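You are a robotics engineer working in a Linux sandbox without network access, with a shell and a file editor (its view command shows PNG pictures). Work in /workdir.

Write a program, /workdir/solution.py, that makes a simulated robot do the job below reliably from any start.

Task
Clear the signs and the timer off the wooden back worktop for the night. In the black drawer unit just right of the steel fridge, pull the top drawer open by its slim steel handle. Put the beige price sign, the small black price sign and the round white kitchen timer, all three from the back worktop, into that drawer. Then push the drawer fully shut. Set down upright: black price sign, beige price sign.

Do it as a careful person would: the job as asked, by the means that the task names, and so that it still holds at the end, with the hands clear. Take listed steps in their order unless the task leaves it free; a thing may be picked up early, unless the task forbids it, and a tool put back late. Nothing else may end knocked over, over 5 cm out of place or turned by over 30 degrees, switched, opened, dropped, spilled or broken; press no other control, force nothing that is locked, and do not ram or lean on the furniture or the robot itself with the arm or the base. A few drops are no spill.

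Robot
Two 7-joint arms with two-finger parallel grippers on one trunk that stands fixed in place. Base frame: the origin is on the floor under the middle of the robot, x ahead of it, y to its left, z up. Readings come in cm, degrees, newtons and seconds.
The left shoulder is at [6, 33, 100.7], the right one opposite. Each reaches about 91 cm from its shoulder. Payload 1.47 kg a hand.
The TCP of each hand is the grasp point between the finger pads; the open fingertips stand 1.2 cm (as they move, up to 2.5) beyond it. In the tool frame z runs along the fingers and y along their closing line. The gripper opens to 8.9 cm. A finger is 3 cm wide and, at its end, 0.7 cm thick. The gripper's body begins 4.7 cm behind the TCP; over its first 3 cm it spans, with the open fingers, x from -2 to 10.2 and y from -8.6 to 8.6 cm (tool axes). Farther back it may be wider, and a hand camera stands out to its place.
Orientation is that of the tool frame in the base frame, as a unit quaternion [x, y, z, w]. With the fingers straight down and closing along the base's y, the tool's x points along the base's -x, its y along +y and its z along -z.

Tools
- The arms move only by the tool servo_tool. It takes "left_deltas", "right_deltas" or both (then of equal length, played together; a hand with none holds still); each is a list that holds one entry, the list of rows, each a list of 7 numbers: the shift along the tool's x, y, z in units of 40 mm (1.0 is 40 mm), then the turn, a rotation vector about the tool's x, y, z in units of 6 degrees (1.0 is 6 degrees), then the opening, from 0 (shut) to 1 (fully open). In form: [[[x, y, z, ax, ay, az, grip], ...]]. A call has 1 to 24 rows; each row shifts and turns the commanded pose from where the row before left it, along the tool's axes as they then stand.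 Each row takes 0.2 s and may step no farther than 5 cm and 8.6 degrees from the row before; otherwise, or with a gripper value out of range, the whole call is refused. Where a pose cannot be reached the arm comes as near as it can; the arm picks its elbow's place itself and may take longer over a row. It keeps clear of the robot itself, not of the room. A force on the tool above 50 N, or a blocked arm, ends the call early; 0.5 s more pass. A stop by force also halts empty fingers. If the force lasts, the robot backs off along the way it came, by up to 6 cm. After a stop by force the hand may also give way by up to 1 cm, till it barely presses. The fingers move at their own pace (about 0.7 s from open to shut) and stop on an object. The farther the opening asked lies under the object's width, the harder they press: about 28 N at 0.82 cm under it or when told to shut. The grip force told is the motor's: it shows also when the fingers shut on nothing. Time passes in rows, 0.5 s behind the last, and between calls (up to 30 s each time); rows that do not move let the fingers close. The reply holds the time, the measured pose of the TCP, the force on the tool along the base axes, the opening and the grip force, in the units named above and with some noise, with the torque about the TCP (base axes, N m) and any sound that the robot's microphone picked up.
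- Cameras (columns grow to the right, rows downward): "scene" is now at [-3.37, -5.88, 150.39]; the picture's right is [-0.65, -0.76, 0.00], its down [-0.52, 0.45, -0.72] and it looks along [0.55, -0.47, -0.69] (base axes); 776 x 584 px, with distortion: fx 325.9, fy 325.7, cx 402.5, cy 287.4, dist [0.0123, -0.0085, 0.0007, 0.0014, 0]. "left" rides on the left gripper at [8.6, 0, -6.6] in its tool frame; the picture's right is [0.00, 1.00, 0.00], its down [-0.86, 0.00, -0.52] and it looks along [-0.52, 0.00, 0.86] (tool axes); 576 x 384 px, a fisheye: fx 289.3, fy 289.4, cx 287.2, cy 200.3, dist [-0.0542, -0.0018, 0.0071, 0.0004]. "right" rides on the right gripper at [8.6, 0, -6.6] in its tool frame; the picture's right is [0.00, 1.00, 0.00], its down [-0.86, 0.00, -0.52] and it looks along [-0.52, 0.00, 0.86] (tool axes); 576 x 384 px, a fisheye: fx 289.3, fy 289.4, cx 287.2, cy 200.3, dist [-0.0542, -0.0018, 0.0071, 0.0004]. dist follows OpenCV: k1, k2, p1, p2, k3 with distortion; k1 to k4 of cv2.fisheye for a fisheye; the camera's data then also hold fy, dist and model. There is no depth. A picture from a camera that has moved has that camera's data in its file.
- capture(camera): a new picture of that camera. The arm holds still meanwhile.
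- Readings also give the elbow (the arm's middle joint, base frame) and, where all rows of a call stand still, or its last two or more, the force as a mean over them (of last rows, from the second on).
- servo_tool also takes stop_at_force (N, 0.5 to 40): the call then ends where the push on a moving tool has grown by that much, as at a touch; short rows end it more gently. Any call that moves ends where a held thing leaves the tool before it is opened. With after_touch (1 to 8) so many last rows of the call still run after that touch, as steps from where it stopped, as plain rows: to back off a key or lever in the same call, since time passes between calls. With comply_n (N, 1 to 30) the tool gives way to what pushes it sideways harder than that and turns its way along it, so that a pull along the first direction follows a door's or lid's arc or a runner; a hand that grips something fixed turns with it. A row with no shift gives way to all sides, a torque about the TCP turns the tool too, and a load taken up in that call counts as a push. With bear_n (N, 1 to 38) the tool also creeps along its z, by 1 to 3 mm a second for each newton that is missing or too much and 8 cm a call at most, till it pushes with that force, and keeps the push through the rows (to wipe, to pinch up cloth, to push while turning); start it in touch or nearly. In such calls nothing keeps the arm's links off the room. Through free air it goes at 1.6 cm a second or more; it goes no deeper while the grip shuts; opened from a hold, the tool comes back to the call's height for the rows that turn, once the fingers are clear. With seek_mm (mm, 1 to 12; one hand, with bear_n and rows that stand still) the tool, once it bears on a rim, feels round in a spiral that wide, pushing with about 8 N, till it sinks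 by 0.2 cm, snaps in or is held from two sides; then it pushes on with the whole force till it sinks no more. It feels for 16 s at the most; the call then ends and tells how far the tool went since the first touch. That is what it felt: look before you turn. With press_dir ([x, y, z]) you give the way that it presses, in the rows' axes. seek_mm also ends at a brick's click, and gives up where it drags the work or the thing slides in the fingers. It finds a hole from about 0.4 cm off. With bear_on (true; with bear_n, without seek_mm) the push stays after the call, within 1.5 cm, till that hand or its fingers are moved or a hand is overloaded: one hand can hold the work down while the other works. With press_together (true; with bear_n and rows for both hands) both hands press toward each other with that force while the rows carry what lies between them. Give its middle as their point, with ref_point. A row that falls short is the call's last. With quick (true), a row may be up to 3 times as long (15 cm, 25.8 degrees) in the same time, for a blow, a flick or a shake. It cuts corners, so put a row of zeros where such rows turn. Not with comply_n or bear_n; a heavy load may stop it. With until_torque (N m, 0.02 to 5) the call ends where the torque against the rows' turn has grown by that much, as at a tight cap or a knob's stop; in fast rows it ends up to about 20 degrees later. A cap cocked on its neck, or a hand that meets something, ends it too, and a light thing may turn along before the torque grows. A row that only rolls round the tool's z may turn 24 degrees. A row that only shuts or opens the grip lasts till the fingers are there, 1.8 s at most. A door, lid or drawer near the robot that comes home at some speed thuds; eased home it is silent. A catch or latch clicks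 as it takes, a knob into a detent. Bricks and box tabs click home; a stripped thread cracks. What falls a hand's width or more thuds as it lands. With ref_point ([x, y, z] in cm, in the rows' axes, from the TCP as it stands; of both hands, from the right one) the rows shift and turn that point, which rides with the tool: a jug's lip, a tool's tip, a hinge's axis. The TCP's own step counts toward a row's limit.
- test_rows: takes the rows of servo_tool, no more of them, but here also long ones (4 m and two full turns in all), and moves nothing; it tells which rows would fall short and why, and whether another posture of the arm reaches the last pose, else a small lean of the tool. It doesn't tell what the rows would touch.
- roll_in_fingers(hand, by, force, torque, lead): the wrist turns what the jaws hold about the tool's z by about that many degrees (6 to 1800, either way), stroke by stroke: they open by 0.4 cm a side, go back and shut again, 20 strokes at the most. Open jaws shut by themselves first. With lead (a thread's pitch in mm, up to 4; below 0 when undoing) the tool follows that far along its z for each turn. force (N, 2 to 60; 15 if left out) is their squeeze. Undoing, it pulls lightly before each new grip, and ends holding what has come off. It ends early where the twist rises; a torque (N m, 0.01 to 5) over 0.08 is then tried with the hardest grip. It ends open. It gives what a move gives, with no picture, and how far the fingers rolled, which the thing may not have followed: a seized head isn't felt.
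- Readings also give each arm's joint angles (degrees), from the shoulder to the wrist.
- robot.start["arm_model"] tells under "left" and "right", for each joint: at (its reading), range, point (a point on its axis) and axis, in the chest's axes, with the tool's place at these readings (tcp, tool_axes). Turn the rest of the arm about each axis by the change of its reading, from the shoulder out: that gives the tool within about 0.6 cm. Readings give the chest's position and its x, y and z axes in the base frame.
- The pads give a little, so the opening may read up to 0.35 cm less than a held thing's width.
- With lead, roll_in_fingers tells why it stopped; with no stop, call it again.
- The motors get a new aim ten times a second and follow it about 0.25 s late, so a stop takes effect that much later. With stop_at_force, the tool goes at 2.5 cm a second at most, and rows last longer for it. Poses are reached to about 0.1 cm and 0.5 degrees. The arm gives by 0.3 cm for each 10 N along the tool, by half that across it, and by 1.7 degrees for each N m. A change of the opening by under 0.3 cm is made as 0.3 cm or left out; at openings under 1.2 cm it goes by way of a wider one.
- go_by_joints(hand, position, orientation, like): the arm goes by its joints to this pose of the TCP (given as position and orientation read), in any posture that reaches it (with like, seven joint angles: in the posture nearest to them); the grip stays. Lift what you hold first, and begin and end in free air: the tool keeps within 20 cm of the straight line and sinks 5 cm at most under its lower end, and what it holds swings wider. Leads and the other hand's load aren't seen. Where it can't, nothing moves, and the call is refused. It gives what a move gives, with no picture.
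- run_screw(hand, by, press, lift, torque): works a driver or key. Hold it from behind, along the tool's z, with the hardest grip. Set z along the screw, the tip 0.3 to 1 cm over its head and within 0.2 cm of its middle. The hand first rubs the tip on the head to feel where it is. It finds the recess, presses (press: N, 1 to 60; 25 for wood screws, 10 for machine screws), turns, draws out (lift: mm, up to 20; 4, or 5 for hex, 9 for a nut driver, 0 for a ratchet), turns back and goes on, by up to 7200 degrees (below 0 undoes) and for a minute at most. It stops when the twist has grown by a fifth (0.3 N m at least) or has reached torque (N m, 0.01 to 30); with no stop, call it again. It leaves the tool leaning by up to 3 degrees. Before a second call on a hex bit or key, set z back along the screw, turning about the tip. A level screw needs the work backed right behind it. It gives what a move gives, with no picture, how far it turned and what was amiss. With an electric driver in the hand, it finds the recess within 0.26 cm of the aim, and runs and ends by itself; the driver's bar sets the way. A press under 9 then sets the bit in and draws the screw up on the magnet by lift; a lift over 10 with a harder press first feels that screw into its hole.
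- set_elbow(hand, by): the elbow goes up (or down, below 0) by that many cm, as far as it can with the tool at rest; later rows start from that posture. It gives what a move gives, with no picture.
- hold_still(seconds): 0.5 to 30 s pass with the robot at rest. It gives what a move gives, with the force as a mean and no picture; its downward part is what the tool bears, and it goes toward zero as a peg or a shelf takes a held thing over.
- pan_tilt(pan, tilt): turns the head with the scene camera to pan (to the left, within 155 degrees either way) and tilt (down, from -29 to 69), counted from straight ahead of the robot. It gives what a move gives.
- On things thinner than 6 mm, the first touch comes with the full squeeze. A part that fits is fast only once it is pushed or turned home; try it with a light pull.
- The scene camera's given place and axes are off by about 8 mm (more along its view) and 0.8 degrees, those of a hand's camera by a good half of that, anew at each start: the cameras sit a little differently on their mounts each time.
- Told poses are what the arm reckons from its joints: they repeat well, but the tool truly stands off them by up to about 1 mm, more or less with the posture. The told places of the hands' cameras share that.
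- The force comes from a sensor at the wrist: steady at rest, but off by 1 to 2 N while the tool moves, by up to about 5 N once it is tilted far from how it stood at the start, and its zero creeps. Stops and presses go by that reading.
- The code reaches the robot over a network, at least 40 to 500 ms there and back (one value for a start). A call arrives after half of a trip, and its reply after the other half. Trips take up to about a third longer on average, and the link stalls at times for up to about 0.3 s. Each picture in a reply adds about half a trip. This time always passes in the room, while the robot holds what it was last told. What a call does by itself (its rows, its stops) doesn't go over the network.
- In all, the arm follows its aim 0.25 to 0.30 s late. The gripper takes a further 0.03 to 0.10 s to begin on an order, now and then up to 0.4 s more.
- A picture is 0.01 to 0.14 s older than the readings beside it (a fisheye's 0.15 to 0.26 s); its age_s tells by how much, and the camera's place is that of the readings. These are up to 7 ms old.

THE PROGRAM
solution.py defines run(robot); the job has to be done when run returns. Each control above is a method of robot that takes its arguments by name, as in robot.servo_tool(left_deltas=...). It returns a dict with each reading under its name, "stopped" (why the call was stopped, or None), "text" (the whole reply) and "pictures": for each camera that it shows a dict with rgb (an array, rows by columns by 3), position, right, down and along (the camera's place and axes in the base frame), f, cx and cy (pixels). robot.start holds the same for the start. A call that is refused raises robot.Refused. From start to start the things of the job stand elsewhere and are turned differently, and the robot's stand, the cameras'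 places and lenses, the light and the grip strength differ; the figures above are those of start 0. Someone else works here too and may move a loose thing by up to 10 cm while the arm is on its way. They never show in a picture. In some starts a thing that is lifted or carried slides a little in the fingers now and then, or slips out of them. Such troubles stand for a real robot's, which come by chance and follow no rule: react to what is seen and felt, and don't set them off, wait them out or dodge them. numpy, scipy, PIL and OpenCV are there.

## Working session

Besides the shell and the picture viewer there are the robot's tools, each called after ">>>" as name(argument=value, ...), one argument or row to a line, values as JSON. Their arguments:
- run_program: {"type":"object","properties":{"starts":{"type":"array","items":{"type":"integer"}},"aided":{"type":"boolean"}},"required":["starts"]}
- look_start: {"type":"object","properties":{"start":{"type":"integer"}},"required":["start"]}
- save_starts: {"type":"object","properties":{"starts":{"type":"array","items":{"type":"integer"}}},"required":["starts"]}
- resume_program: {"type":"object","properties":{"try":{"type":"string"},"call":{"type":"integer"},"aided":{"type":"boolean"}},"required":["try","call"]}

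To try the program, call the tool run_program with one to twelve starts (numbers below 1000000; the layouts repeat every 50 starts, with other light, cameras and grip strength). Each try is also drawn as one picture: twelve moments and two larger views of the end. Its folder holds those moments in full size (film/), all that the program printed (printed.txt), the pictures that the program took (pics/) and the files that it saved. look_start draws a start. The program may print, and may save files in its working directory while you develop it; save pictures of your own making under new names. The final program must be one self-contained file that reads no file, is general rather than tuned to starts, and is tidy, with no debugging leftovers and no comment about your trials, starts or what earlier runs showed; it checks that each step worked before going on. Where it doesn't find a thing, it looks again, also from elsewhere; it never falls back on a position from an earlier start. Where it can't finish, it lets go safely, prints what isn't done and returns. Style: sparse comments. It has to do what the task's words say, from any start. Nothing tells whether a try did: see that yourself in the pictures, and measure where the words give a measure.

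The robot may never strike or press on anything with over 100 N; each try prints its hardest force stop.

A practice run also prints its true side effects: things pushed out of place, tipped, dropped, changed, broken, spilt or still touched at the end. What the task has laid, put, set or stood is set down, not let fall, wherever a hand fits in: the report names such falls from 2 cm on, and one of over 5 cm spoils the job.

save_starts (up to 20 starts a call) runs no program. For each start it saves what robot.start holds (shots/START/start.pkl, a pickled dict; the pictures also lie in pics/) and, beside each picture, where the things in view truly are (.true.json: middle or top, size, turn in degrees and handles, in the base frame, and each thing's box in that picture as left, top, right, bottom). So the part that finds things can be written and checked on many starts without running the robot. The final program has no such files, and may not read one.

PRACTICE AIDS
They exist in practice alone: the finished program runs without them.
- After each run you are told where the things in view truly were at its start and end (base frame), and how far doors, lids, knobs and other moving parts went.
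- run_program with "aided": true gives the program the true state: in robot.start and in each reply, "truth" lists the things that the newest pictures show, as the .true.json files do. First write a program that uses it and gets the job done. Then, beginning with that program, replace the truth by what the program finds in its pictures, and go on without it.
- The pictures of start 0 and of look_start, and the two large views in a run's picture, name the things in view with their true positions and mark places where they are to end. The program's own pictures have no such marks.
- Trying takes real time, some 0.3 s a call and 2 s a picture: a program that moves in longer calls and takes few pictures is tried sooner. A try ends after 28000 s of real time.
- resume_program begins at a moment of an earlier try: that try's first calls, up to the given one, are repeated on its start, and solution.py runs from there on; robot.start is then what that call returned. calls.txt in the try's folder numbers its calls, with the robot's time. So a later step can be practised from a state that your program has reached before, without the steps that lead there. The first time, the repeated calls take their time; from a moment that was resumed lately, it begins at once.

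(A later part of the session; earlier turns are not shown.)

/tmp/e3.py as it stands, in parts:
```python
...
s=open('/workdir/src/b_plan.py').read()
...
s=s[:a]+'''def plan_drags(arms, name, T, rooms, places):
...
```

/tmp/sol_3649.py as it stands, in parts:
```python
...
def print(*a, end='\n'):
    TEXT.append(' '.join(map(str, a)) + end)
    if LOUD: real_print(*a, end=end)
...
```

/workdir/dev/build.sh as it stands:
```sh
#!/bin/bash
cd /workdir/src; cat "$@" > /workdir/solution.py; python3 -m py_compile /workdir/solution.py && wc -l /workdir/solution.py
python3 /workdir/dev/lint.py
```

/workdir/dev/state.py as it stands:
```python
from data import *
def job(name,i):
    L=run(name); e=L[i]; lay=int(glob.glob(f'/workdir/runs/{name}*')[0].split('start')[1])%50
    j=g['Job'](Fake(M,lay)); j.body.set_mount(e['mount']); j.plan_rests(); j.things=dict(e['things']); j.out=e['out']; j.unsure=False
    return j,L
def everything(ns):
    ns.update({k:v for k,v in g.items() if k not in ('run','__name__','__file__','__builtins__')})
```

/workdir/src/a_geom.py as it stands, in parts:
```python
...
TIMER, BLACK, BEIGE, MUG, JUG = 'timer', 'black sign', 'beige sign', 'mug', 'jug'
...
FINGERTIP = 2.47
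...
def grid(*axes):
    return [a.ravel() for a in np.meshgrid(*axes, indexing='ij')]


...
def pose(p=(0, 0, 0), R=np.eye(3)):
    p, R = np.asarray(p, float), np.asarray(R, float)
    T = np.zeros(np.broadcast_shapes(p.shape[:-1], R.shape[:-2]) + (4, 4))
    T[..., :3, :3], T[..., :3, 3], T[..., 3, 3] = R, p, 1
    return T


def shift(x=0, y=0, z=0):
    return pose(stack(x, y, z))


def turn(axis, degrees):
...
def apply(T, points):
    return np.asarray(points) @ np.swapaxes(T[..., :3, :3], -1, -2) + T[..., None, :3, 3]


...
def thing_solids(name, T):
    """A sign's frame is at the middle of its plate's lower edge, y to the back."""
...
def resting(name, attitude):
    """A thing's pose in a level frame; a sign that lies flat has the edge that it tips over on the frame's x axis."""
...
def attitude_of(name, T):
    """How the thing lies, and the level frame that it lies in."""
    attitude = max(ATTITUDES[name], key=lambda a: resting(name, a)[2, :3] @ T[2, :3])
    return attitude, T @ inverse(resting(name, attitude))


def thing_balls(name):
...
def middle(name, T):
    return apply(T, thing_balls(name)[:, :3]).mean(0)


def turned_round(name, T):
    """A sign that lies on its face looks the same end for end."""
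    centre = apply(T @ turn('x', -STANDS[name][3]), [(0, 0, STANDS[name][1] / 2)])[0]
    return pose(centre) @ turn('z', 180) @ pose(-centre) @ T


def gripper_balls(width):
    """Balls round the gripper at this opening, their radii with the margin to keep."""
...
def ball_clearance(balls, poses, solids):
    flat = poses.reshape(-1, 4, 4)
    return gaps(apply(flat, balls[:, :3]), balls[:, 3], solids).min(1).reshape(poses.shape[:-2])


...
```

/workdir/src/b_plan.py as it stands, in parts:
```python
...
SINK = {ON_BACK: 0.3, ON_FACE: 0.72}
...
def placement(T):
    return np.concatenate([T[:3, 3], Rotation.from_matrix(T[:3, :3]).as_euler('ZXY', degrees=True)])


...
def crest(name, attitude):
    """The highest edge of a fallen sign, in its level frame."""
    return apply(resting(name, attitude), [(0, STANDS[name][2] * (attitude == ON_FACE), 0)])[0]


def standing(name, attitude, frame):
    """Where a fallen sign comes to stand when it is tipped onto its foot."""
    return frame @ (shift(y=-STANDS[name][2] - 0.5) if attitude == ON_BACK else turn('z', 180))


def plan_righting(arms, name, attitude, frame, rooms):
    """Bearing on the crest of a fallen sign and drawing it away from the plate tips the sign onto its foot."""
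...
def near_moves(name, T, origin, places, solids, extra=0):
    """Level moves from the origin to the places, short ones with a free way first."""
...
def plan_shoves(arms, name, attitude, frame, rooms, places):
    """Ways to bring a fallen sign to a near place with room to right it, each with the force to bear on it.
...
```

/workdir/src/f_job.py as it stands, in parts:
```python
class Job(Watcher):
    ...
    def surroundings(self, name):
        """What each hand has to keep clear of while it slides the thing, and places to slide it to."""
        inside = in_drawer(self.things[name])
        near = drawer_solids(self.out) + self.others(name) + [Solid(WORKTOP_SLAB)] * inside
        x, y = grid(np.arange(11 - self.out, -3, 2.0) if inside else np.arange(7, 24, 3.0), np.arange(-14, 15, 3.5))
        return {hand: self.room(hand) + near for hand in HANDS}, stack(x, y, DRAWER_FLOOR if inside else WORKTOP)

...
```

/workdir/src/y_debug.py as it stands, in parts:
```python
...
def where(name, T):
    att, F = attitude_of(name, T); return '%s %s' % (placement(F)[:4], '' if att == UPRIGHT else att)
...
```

>>> run_program(
  starts=[4,12,17,22,29,46],
  aided=true,
)

```text
start 4: the program ran to its end; ended at 632 s after 268 calls; force stops 0; side effects: none; picture: runs/049_start4/film.png
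truly, at the start (base frame, cm): top right back counter drawer middle [73.5, 14.0, 78.8], slid to 3.0 (shut 0.0, open 47.5); kitchen timer middle [62.9, -19.0, 92.7], turned 125.0 degrees; price sign middle [72.9, 3.1, 93.9], turned -32.0 degrees; beige price sign middle [57.9, -4.1, 95.0], turned -100.0 degrees; oven door middle [55.1, -41.0, 122.9], turned to 0.0 degrees (shut 0.0, open 88.0); dial middle [62.9, -19.0, 95.8], turned to 0.0 degrees (shut 0.0, open 355.0); mug middle [67.0, 17.8, 95.7], turned -70.0 degrees; milk jug middle [65.0, 29.8, 96.0], turned -90.0 degrees
truly, at the end (base frame, cm): top right back counter drawer middle [76.5, 14.0, 78.8], slid to 0.0 (shut 0.0, open 47.5); kitchen timer middle [72.5, 4.2, 78.5], turned 169.0 degrees; top right back counter drawer inside top [83.1, 14.0, 76.8], turned -90.0 degrees; price sign middle [69.9, 13.5, 79.6], turned 135.0 degrees; beige price sign middle [76.7, 19.2, 80.8], turned 150.0 degrees; oven stop key middle [55.2, -29.3, 153.0], slid to -0.0 (shut 0.0, open 0.2); oven time dial middle [54.1, -29.3, 147.5], turned to 0.0 degrees (shut 0.0, open 180.0); oven start key middle [55.2, -52.7, 153.0], slid to -0.0 (shut 0.0, open 0.2); right espresso machine steam knob middle [60.6, 60.5, 129.2], turned to 0.0 degrees (shut 0.0, open 90.0); oven door middle [55.1, -41.0, 122.9], turned to 0.0 degrees (shut 0.0, open 88.0)
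truly, parts that move: top right back counter drawer slides from 0 (shut) to 475 (open) mm: 30 at the start, -0 to 287.7 on the way, 0 at the end; oven door turns from 0 (shut) to 88 (open) degrees: 0 at the start, 0 to 0 on the way, 0 at the end; dial turns from 0 (shut) to 355 (open) degrees: 0 at the start, 0 to 0.1 on the way, 0.1 at the end; right espresso machine steam knob turns from 0 (shut) to 90 (open) degrees: 0 at the start, 0 to 0 on the way, 0 at the end; coffee grinder speed dial turns from 0 (shut) to 120 (open) degrees: 0 at the start, 0 to 0 on the way, 0 at the end; right espresso machine brew knob turns from 0 (shut) to 60 (open) degrees: 0 at the start, 0 to 0 on the way, 0 at the end; oven power switch turns from -9 (shut) to 9 (open) degrees: 9 at the start, 9 to 9 on the way, 9 at the end; second right back counter drawer slides from 0 (shut) to 475 (open) mm: 0 at the start, 0 to 0 on the way, 0 at the end
Done.

start 12: the program ran to its end; ended at 901 s after 336 calls; force stops 0; side effects: none; picture: runs/049_start12/film.png
truly, at the start (base frame, cm): top right back counter drawer middle [78.5, 9.0, 78.8], slid to 3.0 (shut 0.0, open 47.5); kitchen timer middle [74.8, -13.9, 92.7], turned -35.0 degrees; price sign middle [74.6, 17.0, 93.9], turned -106.0 degrees; beige price sign middle [74.7, -2.0, 95.0], turned -147.0 degrees; oven door middle [60.1, -46.0, 122.9], turned to 0.0 degrees (shut 0.0, open 88.0); dial middle [74.8, -13.9, 95.8], turned to 0.0 degrees (shut 0.0, open 355.0)
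truly, at the end (base frame, cm): top right back counter drawer middle [81.5, 9.0, 78.8], slid to -0.0 (shut 0.0, open 47.5); kitchen timer middle [83.3, 19.1, 78.5], turned -63.0 degrees; price sign middle [80.0, 11.1, 79.6], turned 165.0 degrees; beige price sign middle [84.7, -1.2, 80.8], turned -105.0 degrees; oven stop key middle [60.2, -34.3, 153.0], slid to -0.0 (shut 0.0, open 0.2); oven time dial middle [59.1, -34.3, 147.5], turned to 0.0 degrees (shut 0.0, open 180.0); oven start key middle [60.2, -57.7, 153.0], slid to -0.0 (shut 0.0, open 0.2); right espresso machine steam knob middle [65.6, 55.5, 129.2], turned to 0.0 degrees (shut 0.0, open 90.0); oven door middle [60.1, -46.0, 122.9], turned to 0.0 degrees (shut 0.0, open 88.0)
truly, parts that move: top right back counter drawer slides from 0 (shut) to 475 (open) mm: 30 at the start, -0 to 376.5 on the way, -0 at the end; oven door turns from 0 (shut) to 88 (open) degrees: 0 at the start, 0 to 0 on the way, 0 at the end; dial turns from 0 (shut) to 355 (open) degrees: 0 at the start, 0 to 0.1 on the way, 0 at the end; right espresso machine steam knob turns from 0 (shut) to 90 (open) degrees: 0 at the start, 0 to 0 on the way, 0 at the end; coffee grinder speed dial turns from 0 (shut) to 120 (open) degrees: 0 at the start, 0 to 0 on the way, 0 at the end; oven power switch turns from -9 (shut) to 9 (open) degrees: 9 at the start, 9 to 9 on the way, 9 at the end; second right back counter drawer slides from 0 (shut) to 475 (open) mm: 0 at the start, 0 to 0 on the way, 0 at the end; third right back counter drawer slides from 0 (shut) to 475 (open) mm: 0 at the start, 0 to 0 on the way, 0 at the end
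Done.

start 17: the program ran to its end; ended at 1359 s after 605 calls; force stops 0; side effects: timer tipped; picture: runs/049_start17/film.png
truly, at the start (base frame, cm): top right back counter drawer middle [73.9, 23.0, 78.8], slid to 3.0 (shut 0.0, open 47.5); kitchen timer middle [66.9, 6.4, 92.7], turned -149.0 degrees; price sign middle [57.3, 12.6, 93.9], turned 174.0 degrees; beige price sign middle [90.7, 9.5, 95.0], turned -77.0 degrees; milk jug middle [53.8, 31.1, 96.0], turned -45.0 degrees; mug middle [63.6, 24.1, 95.7], turned -25.0 degrees; dial middle [66.9, 6.4, 95.8], turned to 0.0 degrees (shut 0.0, open 355.0)
truly, at the end (base frame, cm): top right back counter drawer middle [76.0, 25.1, 78.8], slid to -0.0 (shut 0.0, open 47.5)
truly, parts that move: top right back counter drawer slides from 0 (shut) to 475 (open) mm: 30 at the start, -0 to 284.7 on the way, -0 at the end; dial turns from 0 (shut) to 355 (open) degrees: 0 at the start, 0 to 0.3 on the way, 0.3 at the end; coffee grinder speed dial turns from 0 (shut) to 120 (open) degrees: 0 at the start, 0 to 0 on the way, 0 at the end; oven door turns from 0 (shut) to 88 (open) degrees: 0 at the start, 0 to 0 on the way, 0 at the end; right espresso machine brew knob turns from 0 (shut) to 60 (open) degrees: 0 at the start, 0 to 0 on the way, 0 at the end; right espresso machine steam knob turns from 0 (shut) to 90 (open) degrees: 0 at the start, 0 to 0 on the way, 0 at the end; left espresso machine brew knob turns from 0 (shut) to 60 (open) degrees: 0 at the start, 0 to 0 on the way, 0 at the end; second right back counter drawer slides from 0 (shut) to 475 (open) mm: 0 at the start, 0 to 0 on the way, 0 at the end
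Left for now: the timer is not to be found.
Left for now: the beige sign is not to be found.
Not done: putting away the beige sign.

start 22: the program ran to its end; ended at 987 s after 394 calls; force stops 0; side effects: tea time sign tipped; picture: runs/049_start22/film.png
truly, at the start (base frame, cm): top right back counter drawer middle [65.4, -38.6, 78.8], slid to 3.0 (shut 0.0, open 47.5); kitchen timer middle [63.9, -49.3, 92.7], turned -59.0 degrees; price sign middle [58.6, -21.5, 93.9], turned -126.0 degrees; beige price sign middle [43.1, -48.4, 95.0], turned -144.0 degrees; oven door middle [13.5, -64.4, 122.9], turned to 0.0 degrees (shut 0.0, open 88.0); dial middle [63.9, -49.3, 95.8], turned to 0.0 degrees (shut 0.0, open 355.0)
truly, at the end (base frame, cm): top right back counter drawer middle [67.6, -40.7, 78.8], slid to -0.0 (shut 0.0, open 47.5)
truly, parts that move: top right back counter drawer slides from 0 (shut) to 475 (open) mm: 30 at the start, -0 to 269.8 on the way, -0 at the end; oven door turns from 0 (shut) to 88 (open) degrees: 0 at the start, 0 to 0 on the way, 0 at the end; dial turns from 0 (shut) to 355 (open) degrees: 0 at the start, 0 to 0 on the way, 0 at the end; right espresso machine steam knob turns from 0 (shut) to 90 (open) degrees: 0 at the start, 0 to 0 on the way, 0 at the end; coffee grinder speed dial turns from 0 (shut) to 120 (open) degrees: 0 at the start, 0 to 0 on the way, 0 at the end; right espresso machine brew knob turns from 0 (shut) to 60 (open) degrees: 0 at the start, 0 to 0 on the way, 0 at the end; second right back counter drawer slides from 0 (shut) to 475 (open) mm: 0 at the start, 0 to 0 on the way, 0 at the end; third right back counter drawer slides from 0 (shut) to 475 (open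) mm: 0 at the start, 0 to 0 on the way, 0 at the end
Left for now: no hand gets at the beige sign.
Left for now: no hand gets at the beige sign.
Not done: putting away the beige sign.

start 29: the program ran to its end; ended at 655 s after 263 calls; force stops 0; side effects: none; picture: runs/049_start29/film.png
truly, at the start (base frame, cm): top right back counter drawer middle [73.5, 9.0, 78.8], slid to 3.0 (shut 0.0, open 47.5); kitchen timer middle [76.4, -20.9, 92.7], turned 54.0 degrees; price sign middle [55.7, 20.4, 93.9], turned -101.0 degrees; beige price sign middle [78.1, -3.9, 95.0], turned -19.0 degrees; oven door middle [55.1, -46.0, 122.9], turned to 0.0 degrees (shut 0.0, open 88.0); mug middle [67.0, 26.3, 95.7], turned -70.0 degrees
truly, at the end (base frame, cm): top right back counter drawer middle [76.5, 9.0, 78.8], slid to 0.0 (shut 0.0, open 47.5); kitchen timer middle [72.4, 21.3, 78.5], turned 98.0 degrees; price sign middle [64.5, 16.1, 79.6], turned -112.0 degrees; beige price sign middle [68.8, 3.5, 80.8], turned 60.0 degrees; oven stop key middle [55.2, -34.3, 153.0], slid to -0.0 (shut 0.0, open 0.2); oven time dial middle [54.1, -34.3, 147.5], turned to 0.0 degrees (shut 0.0, open 180.0); oven start key middle [55.2, -57.7, 153.0], slid to -0.0 (shut 0.0, open 0.2); right espresso machine steam knob middle [60.6, 55.5, 129.2], turned to 0.0 degrees (shut 0.0, open 90.0); oven door middle [55.1, -46.0, 122.9], turned to 0.0 degrees (shut 0.0, open 88.0)
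truly, parts that move: top right back counter drawer slides from 0 (shut) to 475 (open) mm: 30 at the start, -0 to 288.4 on the way, 0 at the end; oven door turns from 0 (shut) to 88 (open) degrees: 0 at the start, 0 to 0 on the way, 0 at the end; right espresso machine steam knob turns from 0 (shut) to 90 (open) degrees: 0 at the start, 0 to 0 on the way, 0 at the end; right espresso machine brew knob turns from 0 (shut) to 60 (open) degrees: 0 at the start, 0 to 0 on the way, 0 at the end; coffee grinder speed dial turns from 0 (shut) to 120 (open) degrees: 0 at the start, 0 to 0 on the way, 0 at the end; dial turns from 0 (shut) to 355 (open) degrees: 0 at the start, 0 to 0.1 on the way, 0.1 at the end; oven power switch turns from -9 (shut) to 9 (open) degrees: 9 at the start, 9 to 9 on the way, 9 at the end; second right back counter drawer slides from 0 (shut) to 475 (open) mm: 0 at the start, 0 to 0 on the way, 0 at the end
Done.

start 46: the program ran to its end; ended at 596 s after 265 calls; force stops 0; side effects: none; picture: runs/049_start46/film.png
truly, at the start (base frame, cm): top right back counter drawer middle [73.5, 14.0, 78.8], slid to 3.0 (shut 0.0, open 47.5); kitchen timer middle [55.8, -15.1, 92.7], turned 27.0 degrees; price sign middle [58.0, 21.6, 93.9], turned 100.0 degrees; beige price sign middle [72.8, 10.9, 95.0], turned -35.0 degrees; dial middle [55.8, -15.1, 95.8], turned to 0.0 degrees (shut 0.0, open 355.0); mug middle [67.0, 38.9, 95.7], turned -70.0 degrees; oven door middle [55.1, -41.0, 122.9], turned to 0.0 degrees (shut 0.0, open 88.0); milk jug middle [65.0, 51.0, 96.0], turned -90.0 degrees
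truly, at the end (base frame, cm): top right back counter drawer middle [76.5, 14.0, 78.8], slid to -0.0 (shut 0.0, open 47.5); kitchen timer middle [68.9, 14.4, 78.5], turned 70.0 degrees; price sign middle [65.3, 21.0, 79.6], turned -176.0 degrees; beige price sign middle [71.7, 25.8, 80.8], turned -31.0 degrees; oven stop key middle [55.2, -29.3, 153.0], slid to -0.0 (shut 0.0, open 0.2); oven time dial middle [54.1, -29.3, 147.5], turned to 0.0 degrees (shut 0.0, open 180.0); oven start key middle [55.2, -52.7, 153.0], slid to -0.0 (shut 0.0, open 0.2); right espresso machine steam knob middle [60.6, 60.5, 129.2], turned to 0.0 degrees (shut 0.0, open 90.0); oven door middle [55.1, -41.0, 122.9], turned to 0.0 degrees (shut 0.0, open 88.0)
truly, parts that move: top right back counter drawer slides from 0 (shut) to 475 (open) mm: 30 at the start, -0 to 286.5 on the way, -0 at the end; dial turns from 0 (shut) to 355 (open) degrees: 0 at the start, 0 to 0.1 on the way, 0.1 at the end; oven door turns from 0 (shut) to 88 (open) degrees: 0 at the start, 0 to 0 on the way, 0 at the end; coffee grinder speed dial turns from 0 (shut) to 120 (open) degrees: 0 at the start, 0 to 0 on the way, 0 at the end; right espresso machine steam knob turns from 0 (shut) to 90 (open) degrees: 0 at the start, 0 to 0 on the way, 0 at the end; right espresso machine brew knob turns from 0 (shut) to 60 (open) degrees: 0 at the start, 0 to 0 on the way, 0 at the end; oven power switch turns from -9 (shut) to 9 (open) degrees: 9 at the start, 9 to 9 on the way, 9 at the end; second right back counter drawer slides from 0 (shut) to 475 (open) mm: 0 at the start, 0 to 0 on the way, 0 at the end
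Done.
```

```bash
cd /workdir; for s in 17 22; do echo "== $s"; grep -v "^  press\|^mount\|^picked\|^stroke\|^cpu" runs/049_start$s/notes.txt | sed 's/  */ /g' | cut -c1-135 | awk '/DROP/{f=1} f' | grep -v "^ sight.*\[[0-9]*\] \[" | head -90; done
```

```text
== 17
DROP beige sign [-9.4 3.4 79.5 15.3 40.2 0.1] t 304.60
 sight beige sign [17, 18] [-9.6 4.5 76.8 14.3] [177, 95, 68, 43, 42]
RECOVERED beige sign t 317.20
 sight black sign [19, 20] [ 3.4 5.4 91. 130.5] [273, 66, 61, 31, 25]
plan black sign right 1.46 4.60 pitch 74.00 [0. 0.] 1.58 [-12.1 -7.5 76.8 45. ] slid 3.0 cpu 2
carried black sign [-12. -7.5 76.8 44.9] 
 sight black sign [22, 23] [-11.9 -7.4 76.8 44.8] [302, 60, 59, 39, 36]
plan black sign left 1.52 4.60 pitch 74.00 [0. 0.] 1.18 [-12.1 -7.5 76.8 45. ] slid 3.0 cpu 1
DROP black sign [-12.1 -7.5 79. 45.2 0.4 0. ] t 442.80
 sight black sign [25, 26] [-11.6 -7.4 76.8 46.1] [341, 43, 42, 34, 33]
RECOVERED black sign t 470.40
 sight timer [27, 28] [ 4.7 -6.7 91. -0. ] [372, 92]
plan timer left 1.46 8.90 pitch 80.00 [0. 0.] 1.05 [-10.3 -15. 76.8 -0. ] slid 3.0 cpu 2
carried timer [-10.3 -15. 76.8 0.3] 
 sight timer [30, 31] [-10.5 -15. 76.8 -0. ] [393, 86]
plan timer right 1.63 8.90 pitch 90.00 [0. 0.] 7.43 [-10.3 15. 76.8 15. ] slid 2.9 cpu 15
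DROP timer [-10.5 19.1 88.9 31.5 67.4 -25.1] t 608.80
 sight timer [33, 34] [ -6. 4. 76.8 100. ] left [66, 8]
 sight timer [33, 34, 35] [-10.9 3.2 76.8 101.3] left [66, -4]
 sight timer [33, 34, 35, 36] [ -8.3 -1.2 76.8 -76.9] left [43, -14]
UNCONFIRMED timer
WRONG timer true [-9.9 4.8 81.2] -127.00 mine [-10.1 1.6 79.9] [-10.3 3.3 76.8 99.7] left
 sight timer [37, 38, 39, 40, 41, 42, 43, 44, 45, 46] [-10.4 5.4 76.8 133.6] left [66, 10]
 sight timer [47, 48] [ -9. 2.4 76.8 107.1] left [34, 8]
 sight timer [47, 48, 49] [ -8.4 2.5 76.8 103.7] left [27, 7]
 sight timer [47, 48, 49, 50] [ -9.9 -1.3 76.8 -87.1] left [41, 3]
UNCONFIRMED timer
WRONG timer true [-9.9 4.8 81.2] -127.00 mine [ 3.9 5.5 94.1] [ 3.8 3.8 91. -93.1] left
 sight timer [51, 52, 53, 54, 55, 56, 57, 58, 59, 60] [ -9. -1. 76.8 -80.7] left [69, 11]
 sight timer [61, 62] [ -0.6 1.7 91. 142.6] left [51, 28]
 sight timer [61, 62, 63] [-10.5 5.5 76.8 130.8] left [64, 56]
 sight timer [61, 62, 63, 64] [ -8.7 -1. 76.8 -82.9] left [74, 57]
UNCONFIRMED timer
WRONG timer true [-9.9 4.8 81.2] -127.00 mine [-9.3 0.6 79.9] [ -9. -1. 76.8 -80.7] left
 sight beige sign [65, 66] [-7.4 -2.7 76.8 13.3] [100, 47, 41, 25, 25]
 sight beige sign [65, 66, 67] [-6.8 -2.7 76.8 19.4] [112, 58, 57, 30, 29]
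 sight beige sign [65, 66, 67, 68] [-6.9 -2.6 76.8 18.9] [129, 115, 29, 21, 19]
UNCONFIRMED beige sign
WRONG beige sign true [-7.7 -0.1 80.8] 55.00 mine [-8.1 -2.8 80.8] [ -8.3 -1. 76.8 -171.9] 
 sight beige sign [69, 70, 71, 72, 73, 74, 75, 76, 77, 78] [ 40.2 -8.3 91. 118.4] left [135, 101, 88, 47, 34]
 sight beige sign [79, 80] [36.8 0.5 91. -4.6] [50, 47, 44, 42, 13]
 sight beige sign [79, 80, 81] [ 44.5 -1.4 91. 178. ] face [120, 64, 61, 53, 19]
 sight beige sign [79, 80, 81, 82] [ 44.6 -1.4 91. 178. ] face [106, 93, 68, 63, 3]
UNCONFIRMED beige sign
WRONG beige sign true [-7.7 -0.1 80.8] 55.00 mine [ 39.4 -10.3 97. ] [42.6 -7.3 91. 67.3] left
 sight beige sign [83, 84, 85, 86, 87, 88, 89, 90, 91, 92] [ 40.1 -8.6 91. 118.9] left [129, 117, 106, 60, 52]
 sight beige sign [93, 94] [ 36.3 3.6 91. 173.1] [61, 48, 41, 35, 13]
 sight beige sign [93, 94, 95] [ 38.8 -13.5 91. 40.1] right [96, 65, 39, 35, 10]
 sight beige sign [93, 94, 95, 96] [ 40.4 -8.3 91. 114.2] left [88, 79, 73, 72, 21]
UNCONFIRMED beige sign
WRONG beige sign true [-7.7 -0.1 80.8] 55.00 mine [ 39.8 -10.2 97. ] [ 38.4 -14.3 91. 45.5] right
 sight black sign [97, 98] [-11.8 -7.6 76.8 44.2] [219, 76, 71, 62, 45]
STRAYS {'timer'} 98
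 sight timer [99, 100] [-9.8 4.8 76.8 -0. ] [258, 83]
WRONG timer true [-9.9 4.8 81.2] -127.00 mine [-9.8 4.8 78.5] [-9.8 4.8 76.8 -0. ] 
 sight timer [101, 102] [-9.8 5. 76.8 -0. ] [155, 84]
WRONG timer true [-9.9 4.8 81.2] -127.00 mine [-9.8 5. 78.5] [-9.8 5. 76.8 -0. ] 
drawer 14.70 pic 103 t 1299.90
drawer 0.20 pic 104 t 1337.00
== 22
DROP beige sign [ -2.6 -3.4 79.5 -104.9 39.9 0.2] t 267.60
 sight beige sign [20, 21] [ -10.5 -2.5 76.8 -105. ] face [490, 120, 75, 51, 46]
 sight beige sign [22, 23] [ -10.5 -2.5 76.8 -105.3] face [542, 163, 34, 32, 30]
ROOM beige sign False
 sight black sign [24, 25] [ 3.3 6.8 91. -80.3] [451, 110, 97, 89, 80]
plan black sign right 1.53 4.60 pitch 74.00 [0. 0.] 1.64 [ -14.1 5. 76.8 -120. ] slid 2.9 cpu 2
carried black sign [ -14.1 5. 76.8 -120.3] 
 sight black sign [27, 28] [ -14.2 5.2 76.8 -119.3] [408, 137, 88, 83, 80]
plan black sign left 1.40 4.60 pitch 74.00 [0. 0.] 6.60 [-12.5 -10. 76.8 150. ] slid 1.6 cpu 18
DROP black sign [-12.6 -10.1 84.5 150.1 -0.1 -0. ] t 414.30
 sight black sign [30, 31] [-14.6 -13.1 76.8 167.5] back [264, 106, 100, 20, 19]
TIP black sign True left 0.28 [-14. -10.1 76.8 167.5] 
 sight black sign [32, 33] [-14.9 -13. 76.8 172.4] [269, 111, 90, 70, 64]
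RECOVERED black sign t 493.70
 sight timer [34, 35] [28.2 -8.7 91. -0. ] [476, 55]
plan timer right 1.59 8.90 pitch 80.00 [0. 0.] 1.43 [-9.4 10. 76.8 -0. ] slid 3.0 cpu 2
carried timer [-9.3 10.1 76.8 0.1] 
 sight timer [37, 38] [-9.5 10.4 76.8 -0. ] [301, 50]
plan timer left 1.31 8.90 pitch 90.00 [0. 0.] 7.06 [-12.5 7.5 76.8 105. ] slid 2.4 cpu 12
DROP timer [-12.4 7.5 79. 104.6 -0.1 0.1] t 610.00
 sight timer [40, 41] [-12.2 7.2 76.8 -0. ] [238, 34]
RECOVERED timer t 630.80
 sight beige sign [42, 43] [-2.4 -4.8 76.8 74.8] face [464, 306, 141, 61, 60]
 sight beige sign [44, 45] [ -10.5 -2.4 76.8 -106.1] face [524, 139, 108, 53, 53]
 sight timer [46, 47] [-12.1 7.2 76.8 -0. ] [262, 29]
plan timer right 1.36 8.90 pitch 90.00 [0. 0.] 0.56 [-10.9 12.5 76.8 -15. ] slid 2.0 cpu 2
carried timer [-11. 12.6 76.8 -14.5] 
ROOM beige sign True
 sight beige sign [49, 50] [ -10.5 -2.6 76.8 -105.1] face [441, 122, 54, 52, 38]
 sight beige sign [51, 52] [-2.4 -4.6 76.8 75.9] face [525, 154, 69, 37, 36]
 sight black sign [53, 54] [-14.9 -13. 76.8 168.5] [325, 105, 84, 80, 80]
plan black sign left 7.22 4.60 pitch 82.00 [ 0. 24.] 6.45 [-15.7 -15. 76.8 -60. ] slid 2.3 cpu 17
carried black sign [-15.7 -15. 76.8 -59.8] 
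ROOM beige sign True
 sight beige sign [56, 57] [ -10.5 -2.4 76.8 -104.4] face [614, 225, 99, 92, 91]
 sight beige sign [58, 59] [ -10.4 -2.7 76.8 -104. ] face [500, 122, 64, 62, 58]
ROOM beige sign False
 sight black sign [60, 61] [-15.6 -15.2 76.8 -59.5] [251, 94, 66, 47, 47]
 sight timer [62, 63] [-11. 12.5 76.8 -0. ] [254, 30]
drawer 4.70 pic 64 t 939.80
drawer 0.40 pic 65 t 981.30
```

```bash
cd /workdir/dev; cat > /tmp/t22.py <<'E'
import sys; sys.path[:0]=['/workdir/dev']
from state import *
everything(globals())
j,L=job('049_start22',24)
name=BEIGE; print(j.out,j.widest,placement(j.body.mount))
for T in (j.things[name],turned_round(name,j.things[name])):
  att,frame=attitude_of(name,T); rooms,places=j.surroundings(name)
  print(att,placement(frame)[:4],'middle',middle(name,T),'crest',apply(frame,[crest(name,att)])[0],'upright gap',ball_clearance(thing_balls(name),standing(name,att,frame)[None],rooms['left']))
  r=plan_righting(j.arms,name,att,frame,rooms); print(' righting',r and r.cost)
  body=resting(name,att)
  for move in near_moves(name, frame @ body, apply(frame, [(0, 2, 0)])[0], places, rooms['left']):
    r=plan_righting(j.arms,name,att,pose(move)@frame,rooms); print('   ',move[:2],r and round(r.cost,1))
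  print(' shoves',[( (s.way[3]-s.way[2])[:2,3],f) for s,f in islice(plan_shoves(j.arms,name,att,frame,rooms,places),3)])
E
python3 /tmp/t22.py; python3 data.py 049_start22 "(-7,-3,78)" "[20,21,22,23]" 160; grep "face" ../runs/049_start22/notes.txt | head -4
```

```text
26.799999999999994 27.23185622726559 [-52.  -18.9   0.   45.    0.    0. ]
face [-2.5 -4.7 76.8 74.7] middle [-5.9 -3.8 77.5] crest [-3.3 -4.5 80.7] upright gap [1.2]
 righting None
    [ 0.7 -2.8] None
    [-1.3 -2.8] None
    [-3.3  0.7] None
    [0.7 4.2] None
    [-1.3  4.2] None
    [-3.3 -2.8] None
    [-3.3  4.2] None
    [-5.3  0.7] None
    [-5.3 -2.8] None
    [ 0.7 -6.3] None
    [-1.3 -6.3] None
    [-5.3  4.2] None
    [-3.3 -6.3] None
    [0.7 7.7] None
 shoves []
face [ -10.5   -2.5   76.8 -105.3] middle [-7.1 -3.4 77.5] crest [-9.7 -2.7 80.7] upright gap [3.]
 righting None
    [0.8 3. ] None
    [-3.2 -0.5] None
    [-1.2  3. ] None
    [ 2.8 -0.5] None
    [ 0.8 -4. ] None
    [-1.2 -4. ] None
    [-3.2  3. ] None
    [2.8 3. ] None
    [-3.2 -4. ] None
    [-5.2 -0.5] None
    [ 2.8 -4. ] None
    [-5.2  3. ] None
    [-5.2 -4. ] None
    [0.8 6.5] None
 shoves []
 sight beige sign [20] [ -10.5   -2.5   76.8 -106.6] face [261, 59, 37, 31, 21]
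 sight beige sign [20, 21] [ -10.5   -2.5   76.8 -105. ] face [490, 120, 75, 51, 46]
 sight beige sign [22] [ -10.6   -2.6   76.8 -105. ] face [273, 171, 46, 35, 33]
 sight beige sign [22, 23] [ -10.5   -2.5   76.8 -105.3] face [542, 163, 34, 32, 30]
```

View /tmp/sheet.png

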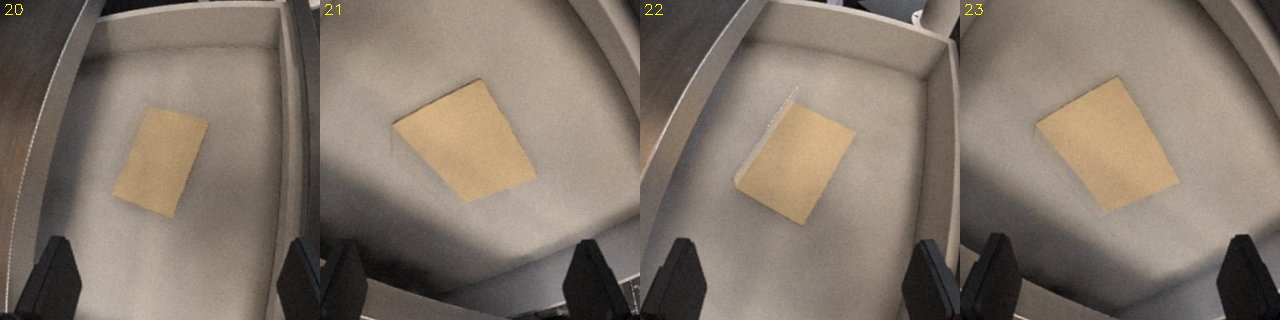

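```bash
cd /workdir/dev; cat > /tmp/t22b.py <<'E'
import sys; sys.path[:0]=['/workdir/dev']
from state import *
everything(globals())
j,L=job('049_start22',24)
name=BEIGE; depth=4
for T in (j.things[name],turned_round(name,j.things[name])):
 att,frame0=attitude_of(name,T); rooms,places=j.surroundings(name)
 for dx in (-6,-4,-2,0,2,4):
  frame=shift(dx)@frame0; upright=standing(name,att,frame)
  end = (0, -depth - 0.5, -SINK[att] * depth)
  points = crest(name, att) + np.array([(0, 0, 9), (0, 0, 2), (0, 0, 0), end, (0, end[1] - 1, 9)])
  own=thing_solids(name, upright @ shift(y=-1))[:1]; overhang=2.4
  lean, slant, roll = grid((-20,-10,0,10,20,30), np.arange(-60, 61, 15), (0, 90, 180, 270))
  half = np.where(roll % 180, 1.5, 0.7)
  tip = shift(y=np.minimum(overhang - half, half - 0.45)) @ turn('x', lean) @ turn('y', 180 + slant) @ turn('z', roll)
  ways = frame @ pose(points) @ (tip @ shift(z=-FINGERTIP))[:, None]
  balls, fine = gripper_balls(0), np.linspace(ways[:, :-1], ways[:, 1:], 5, axis=2)
  o=ball_clearance(balls, ways[:, -2], own)+1; r=ball_clearance(balls, fine, rooms['left']).min(2)
  i=np.argsort(-np.minimum(o,r.min(1)))[:3]
  print(dx,apply(frame,points[2:4])[:,0],[(int(lean[k]),int(slant[k]),int(roll[k]),round(float(o[k]),1),r[k].round(1).tolist()) for k in i])
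E
python3 /tmp/t22b.py
```

```text
-6 [-9.3 -5. ] [(-10, 0, 180, -0.6, [3.0, 3.0, 0.5, 0.3]), (-10, 0, 0, -0.6, [3.0, 3.0, 0.5, 0.3]), (0, -15, 90, -0.6, [2.6, 0.7, -0.5, -0.5])]
-4 [-7.3 -3. ] [(-20, 0, 0, -0.7, [3.0, 3.0, 0.1, -0.2]), (-20, 0, 180, -0.7, [3.0, 3.0, 0.1, -0.2]), (-10, -45, 180, -0.8, [2.9, 1.8, 0.1, -0.6])]
-2 [-5.3 -1. ] [(-20, 0, 90, -0.8, [0.7, 0.0, -1.0, -1.0]), (-20, -15, 90, -1.4, [0.0, -0.6, -0.6, -0.7]), (-20, -30, 90, -1.5, [-0.8, -0.9, -0.9, -0.7])]
0 [-3.3  1. ] [(-20, -30, 90, -1.5, [1.2, 0.5, -1.9, -1.9]), (-20, -45, 90, -1.6, [0.7, -0.0, -1.9, -2.1]), (-20, -15, 90, -1.4, [1.8, 1.4, -2.3, -2.3])]
2 [-1.3  3. ] [(-20, -15, 270, -1.4, [0.6, -0.6, -3.5, -3.5]), (-20, -15, 90, -1.4, [0.6, 0.9, -3.6, -3.6]), (-20, -45, 90, -1.6, [0.7, 0.4, -3.3, -3.7])]
4 [0.7 5. ] [(-20, -45, 90, -1.6, [-1.3, -1.6, -4.0, -4.1]), (-20, -60, 90, -1.8, [-1.9, -1.9, -2.9, -4.4]), (-20, -30, 270, -1.5, [-1.4, -1.6, -4.5, -4.5])]
-6 [-15.7 -20. ] [(-20, 0, 270, -0.8, [3.0, 3.0, -0.9, -1.2]), (-20, 0, 90, -0.8, [0.0, 0.0, -0.9, -1.2]), (-10, 0, 270, -0.4, [3.0, 2.2, -1.2, -1.3])]
-4 [-13.7 -18. ] [(-10, 0, 270, -0.4, [3.0, 2.4, -0.4, -0.4]), (-20, -60, 0, -0.5, [-0.2, -0.2, -0.5, -0.5]), (-20, -60, 180, -0.5, [-0.2, -0.2, -0.5, -0.5])]
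-2 [-11.7 -16. ] [(-10, 0, 180, -0.6, [3.0, 3.0, 0.0, 0.0]), (-10, 0, 0, -0.6, [3.0, 3.0, 0.0, 0.0]), (0, -60, 0, -0.6, [0.8, 0.6, -0.0, -0.1])]
0 [ -9.7 -14. ] [(20, -60, 0, -0.3, [1.9, 2.0, 0.4, 0.3]), (20, -60, 180, -0.3, [2.6, 2.0, 0.4, 0.3]), (30, -60, 0, 0.4, [1.5, 2.3, -0.3, -0.3])]
2 [ -7.7 -12. ] [(30, -45, 0, 0.8, [1.2, 2.6, 0.4, 0.4]), (30, -45, 180, 0.8, [2.8, 2.8, 0.4, 0.4]), (20, -30, 180, 0.0, [2.6, 2.6, 0.6, 0.6])]
4 [ -5.7 -10. ] [(30, -30, 180, 1.3, [2.0, 2.0, 0.9, 0.9]), (30, -30, 0, 1.3, [1.2, 1.2, 0.9, 0.9]), (30, -45, 180, 0.8, [0.8, 0.8, 0.8, 2.2])]
```

```bash
cd /workdir; bash dev/build.sh a_geom.py b_plan.py c_vision.py d_body.py e_watch.py f_job.py; diff old/solution_043.py solution.py; awk 'length>132' solution.py | wc -l; grep -n "open(\|pickle\|truth\|print(" solution.py; cp solution.py old/solution_050.py
```

```text
1747 /workdir/solution.py
688c688
< def plan_touch(arms, frame, points, leans, overhang, rooms, own=()):
---
> def plan_touch(arms, frame, points, leans, overhang, rooms, own=(), step=15):
693c693
<     lean, slant, roll = grid(leans, np.arange(-60, 61, 15), (0, 90, 180, 270))
---
>     lean, slant, roll = grid(leans, np.arange(-60, 61, step), (0, 90, 180, 270))
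740,741c740,741
< def stroke_points(point, way, hover):
<     return point + np.array([0.5 * way + (0, 0, 11), (0, 0, hover), (0, 0, 0), way, way + (0, 0, 11)])
---
> def stroke_points(point, way, hover, lift=(0, 0, 11)):
>     return point + np.array([0.5 * way + lift, (0, 0, hover), (0, 0, 0), way, way + lift])
744,746c744,753
< def plan_drag(arms, T, rooms, places):
<     """A way to draw the timer by its top to a near place with room for the open hand."""
<     centre = middle(TIMER, T)
---
> def plan_drags(arms, name, T, rooms, places):
>     """Ways to draw a standing thing by its top toward the places; a sign only stays upright along its top edge."""
>     top, back, cost = middle(name, T) + (0, 0, TIMER_RADIUS), 1.2, 0
>     if name in STANDS:
>         width, length, _, lean = STANDS[name]
>         top, back = apply(T @ turn('x', -lean), [(0, 0, length)])[0], 0.25 * width
>         along, veer = grid((-17, -13, -9, -5, 5, 9, 13, 17), (-0.25, 0, 0.15))
>         ends = (*top[:2], T[2, 3]) + stack(along, veer * np.abs(along), 0) @ T[:3, :3].T
>         cost = np.where(in_drawer(T) | (ends[:, 0] > width / 2), cKDTree(places).query(ends)[0] + 25 * np.abs(veer), np.inf)
>         places = ends
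748,754c755,762
<     for move in near_moves(TIMER, T, centre, places, rooms['left'], 4 * crowding):
<         frame = level((*centre[:2], np.degrees(np.arctan2(-move[0], move[1]))), centre[2])
<         points = stroke_points((0, -1.2, TIMER_RADIUS), move @ frame[:3, :3], 2.5)
<         touch = plan_touch(arms, frame, points, np.arange(-45, 46, 15), 0.8, rooms)
<         if touch:
<             return touch
<     return None
---
>     for move in near_moves(name, T, top, places, rooms['left'] + [Solid(TOWEL)], cost + 4 * crowding):
>         frame = level((*top[:2], np.degrees(np.arctan2(-move[0], move[1]))), top[2])
>         for hover, lift, step in ((2.5, (0, 0, 11), 15), (1.2, (-4, 0, 7), 5)):
>             points = stroke_points((0, -back, 0), move @ frame[:3, :3], hover, lift @ frame[:3, :3])
>             touch = plan_touch(arms, frame, points, np.arange(-45, 46, step), 0.8, rooms, step=step)
>             if touch:
>                 yield move, touch
>                 break
1558c1566,1571
<     def bear_on(self, touch, force):
---
>     def astray(self, name, touch):
>         """Whether the fingertips have sunk past the thing, or the hand onto another one."""
>         tool = self.body.tool(touch.hand)
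>         return (touch.way[2] - tool)[2, 3] > 1.6 or ball_clearance(gripper_balls(0), tool, self.others(name)) < -0.5
> 
>     def bear_on(self, name, touch, force):
1567c1580
<                 if (touch.way[2] - body.tool(hand))[2, 3] > 1.6:
---
>                 if self.astray(name, touch):
1598c1611,1612
<         body, hand, move = self.body, touch.hand, pose((touch.way[3] - touch.way[2])[:3, 3])
---
>         body, hand = self.body, touch.hand
>         move, lift = np.diff(touch.way[2:, :3, 3], axis=0)
1601c1615
<             zero = self.bear_on(touch, force)
---
>             zero, count = self.bear_on(name, touch, force), int(np.linalg.norm(move) / 2.5) + 1
1604c1618,1621
<             body.move(hand, move @ body.tool(hand), step=0.5, **body.bearing(hand, BELOW, force, zero))
---
>             for _ in range(count):
>                 ahead = pose(move / count) @ body.tool(hand)
>                 if not body.move(hand, ahead, step=0.5, **body.bearing(hand, BELOW, force, zero)) or self.astray(name, touch):
>                     break
1609,1610c1626,1627
<         body.move(hand, shift(z=11) @ body.tool(hand))
<         self.things[name] = move @ self.things[name]
---
>         self.things[name] = shift(*(body.tool(hand) - touch.way[2])[:2, 3]) @ self.things[name]
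>         body.move(hand, pose(np.array([(0, 0, 2), lift])) @ body.tool(hand))
1616c1633
<         zero = self.bear_on(touch, force)
---
>         zero = self.bear_on(name, touch, force)
1641,1645c1658,1667
<         """Draw the timer out of a corner; False if that is no use."""
<         touch = name == TIMER and self.shoves < 3 and plan_drag(self.arms, self.things[name], *self.surroundings(name))
<         if touch:
<             self.shove(name, touch, 4)
<         return bool(touch)
---
>         """Draw the timer or a standing sign to where a hand can take it; False if that is no use."""
>         T = self.things[name]
>         if self.shoves < 5 and (name == TIMER or attitude_of(name, T)[0] == UPRIGHT):
>             for move, touch in plan_drags(self.arms, name, T, *self.surroundings(name)):
>                 self.things[name] = pose(move) @ T
>                 plan, self.things[name] = self.plan(name, 0), T
>                 if plan:
>                     self.shove(name, touch, 4)
>                     return True
>         return False
3
1724:                print(f'Left for now: {failure}.')
1743:        print(f'Stopped: {error}.')
1747:    print('Not done: ' + ', '.join(undone) + '.' if undone else 'Done.')
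```

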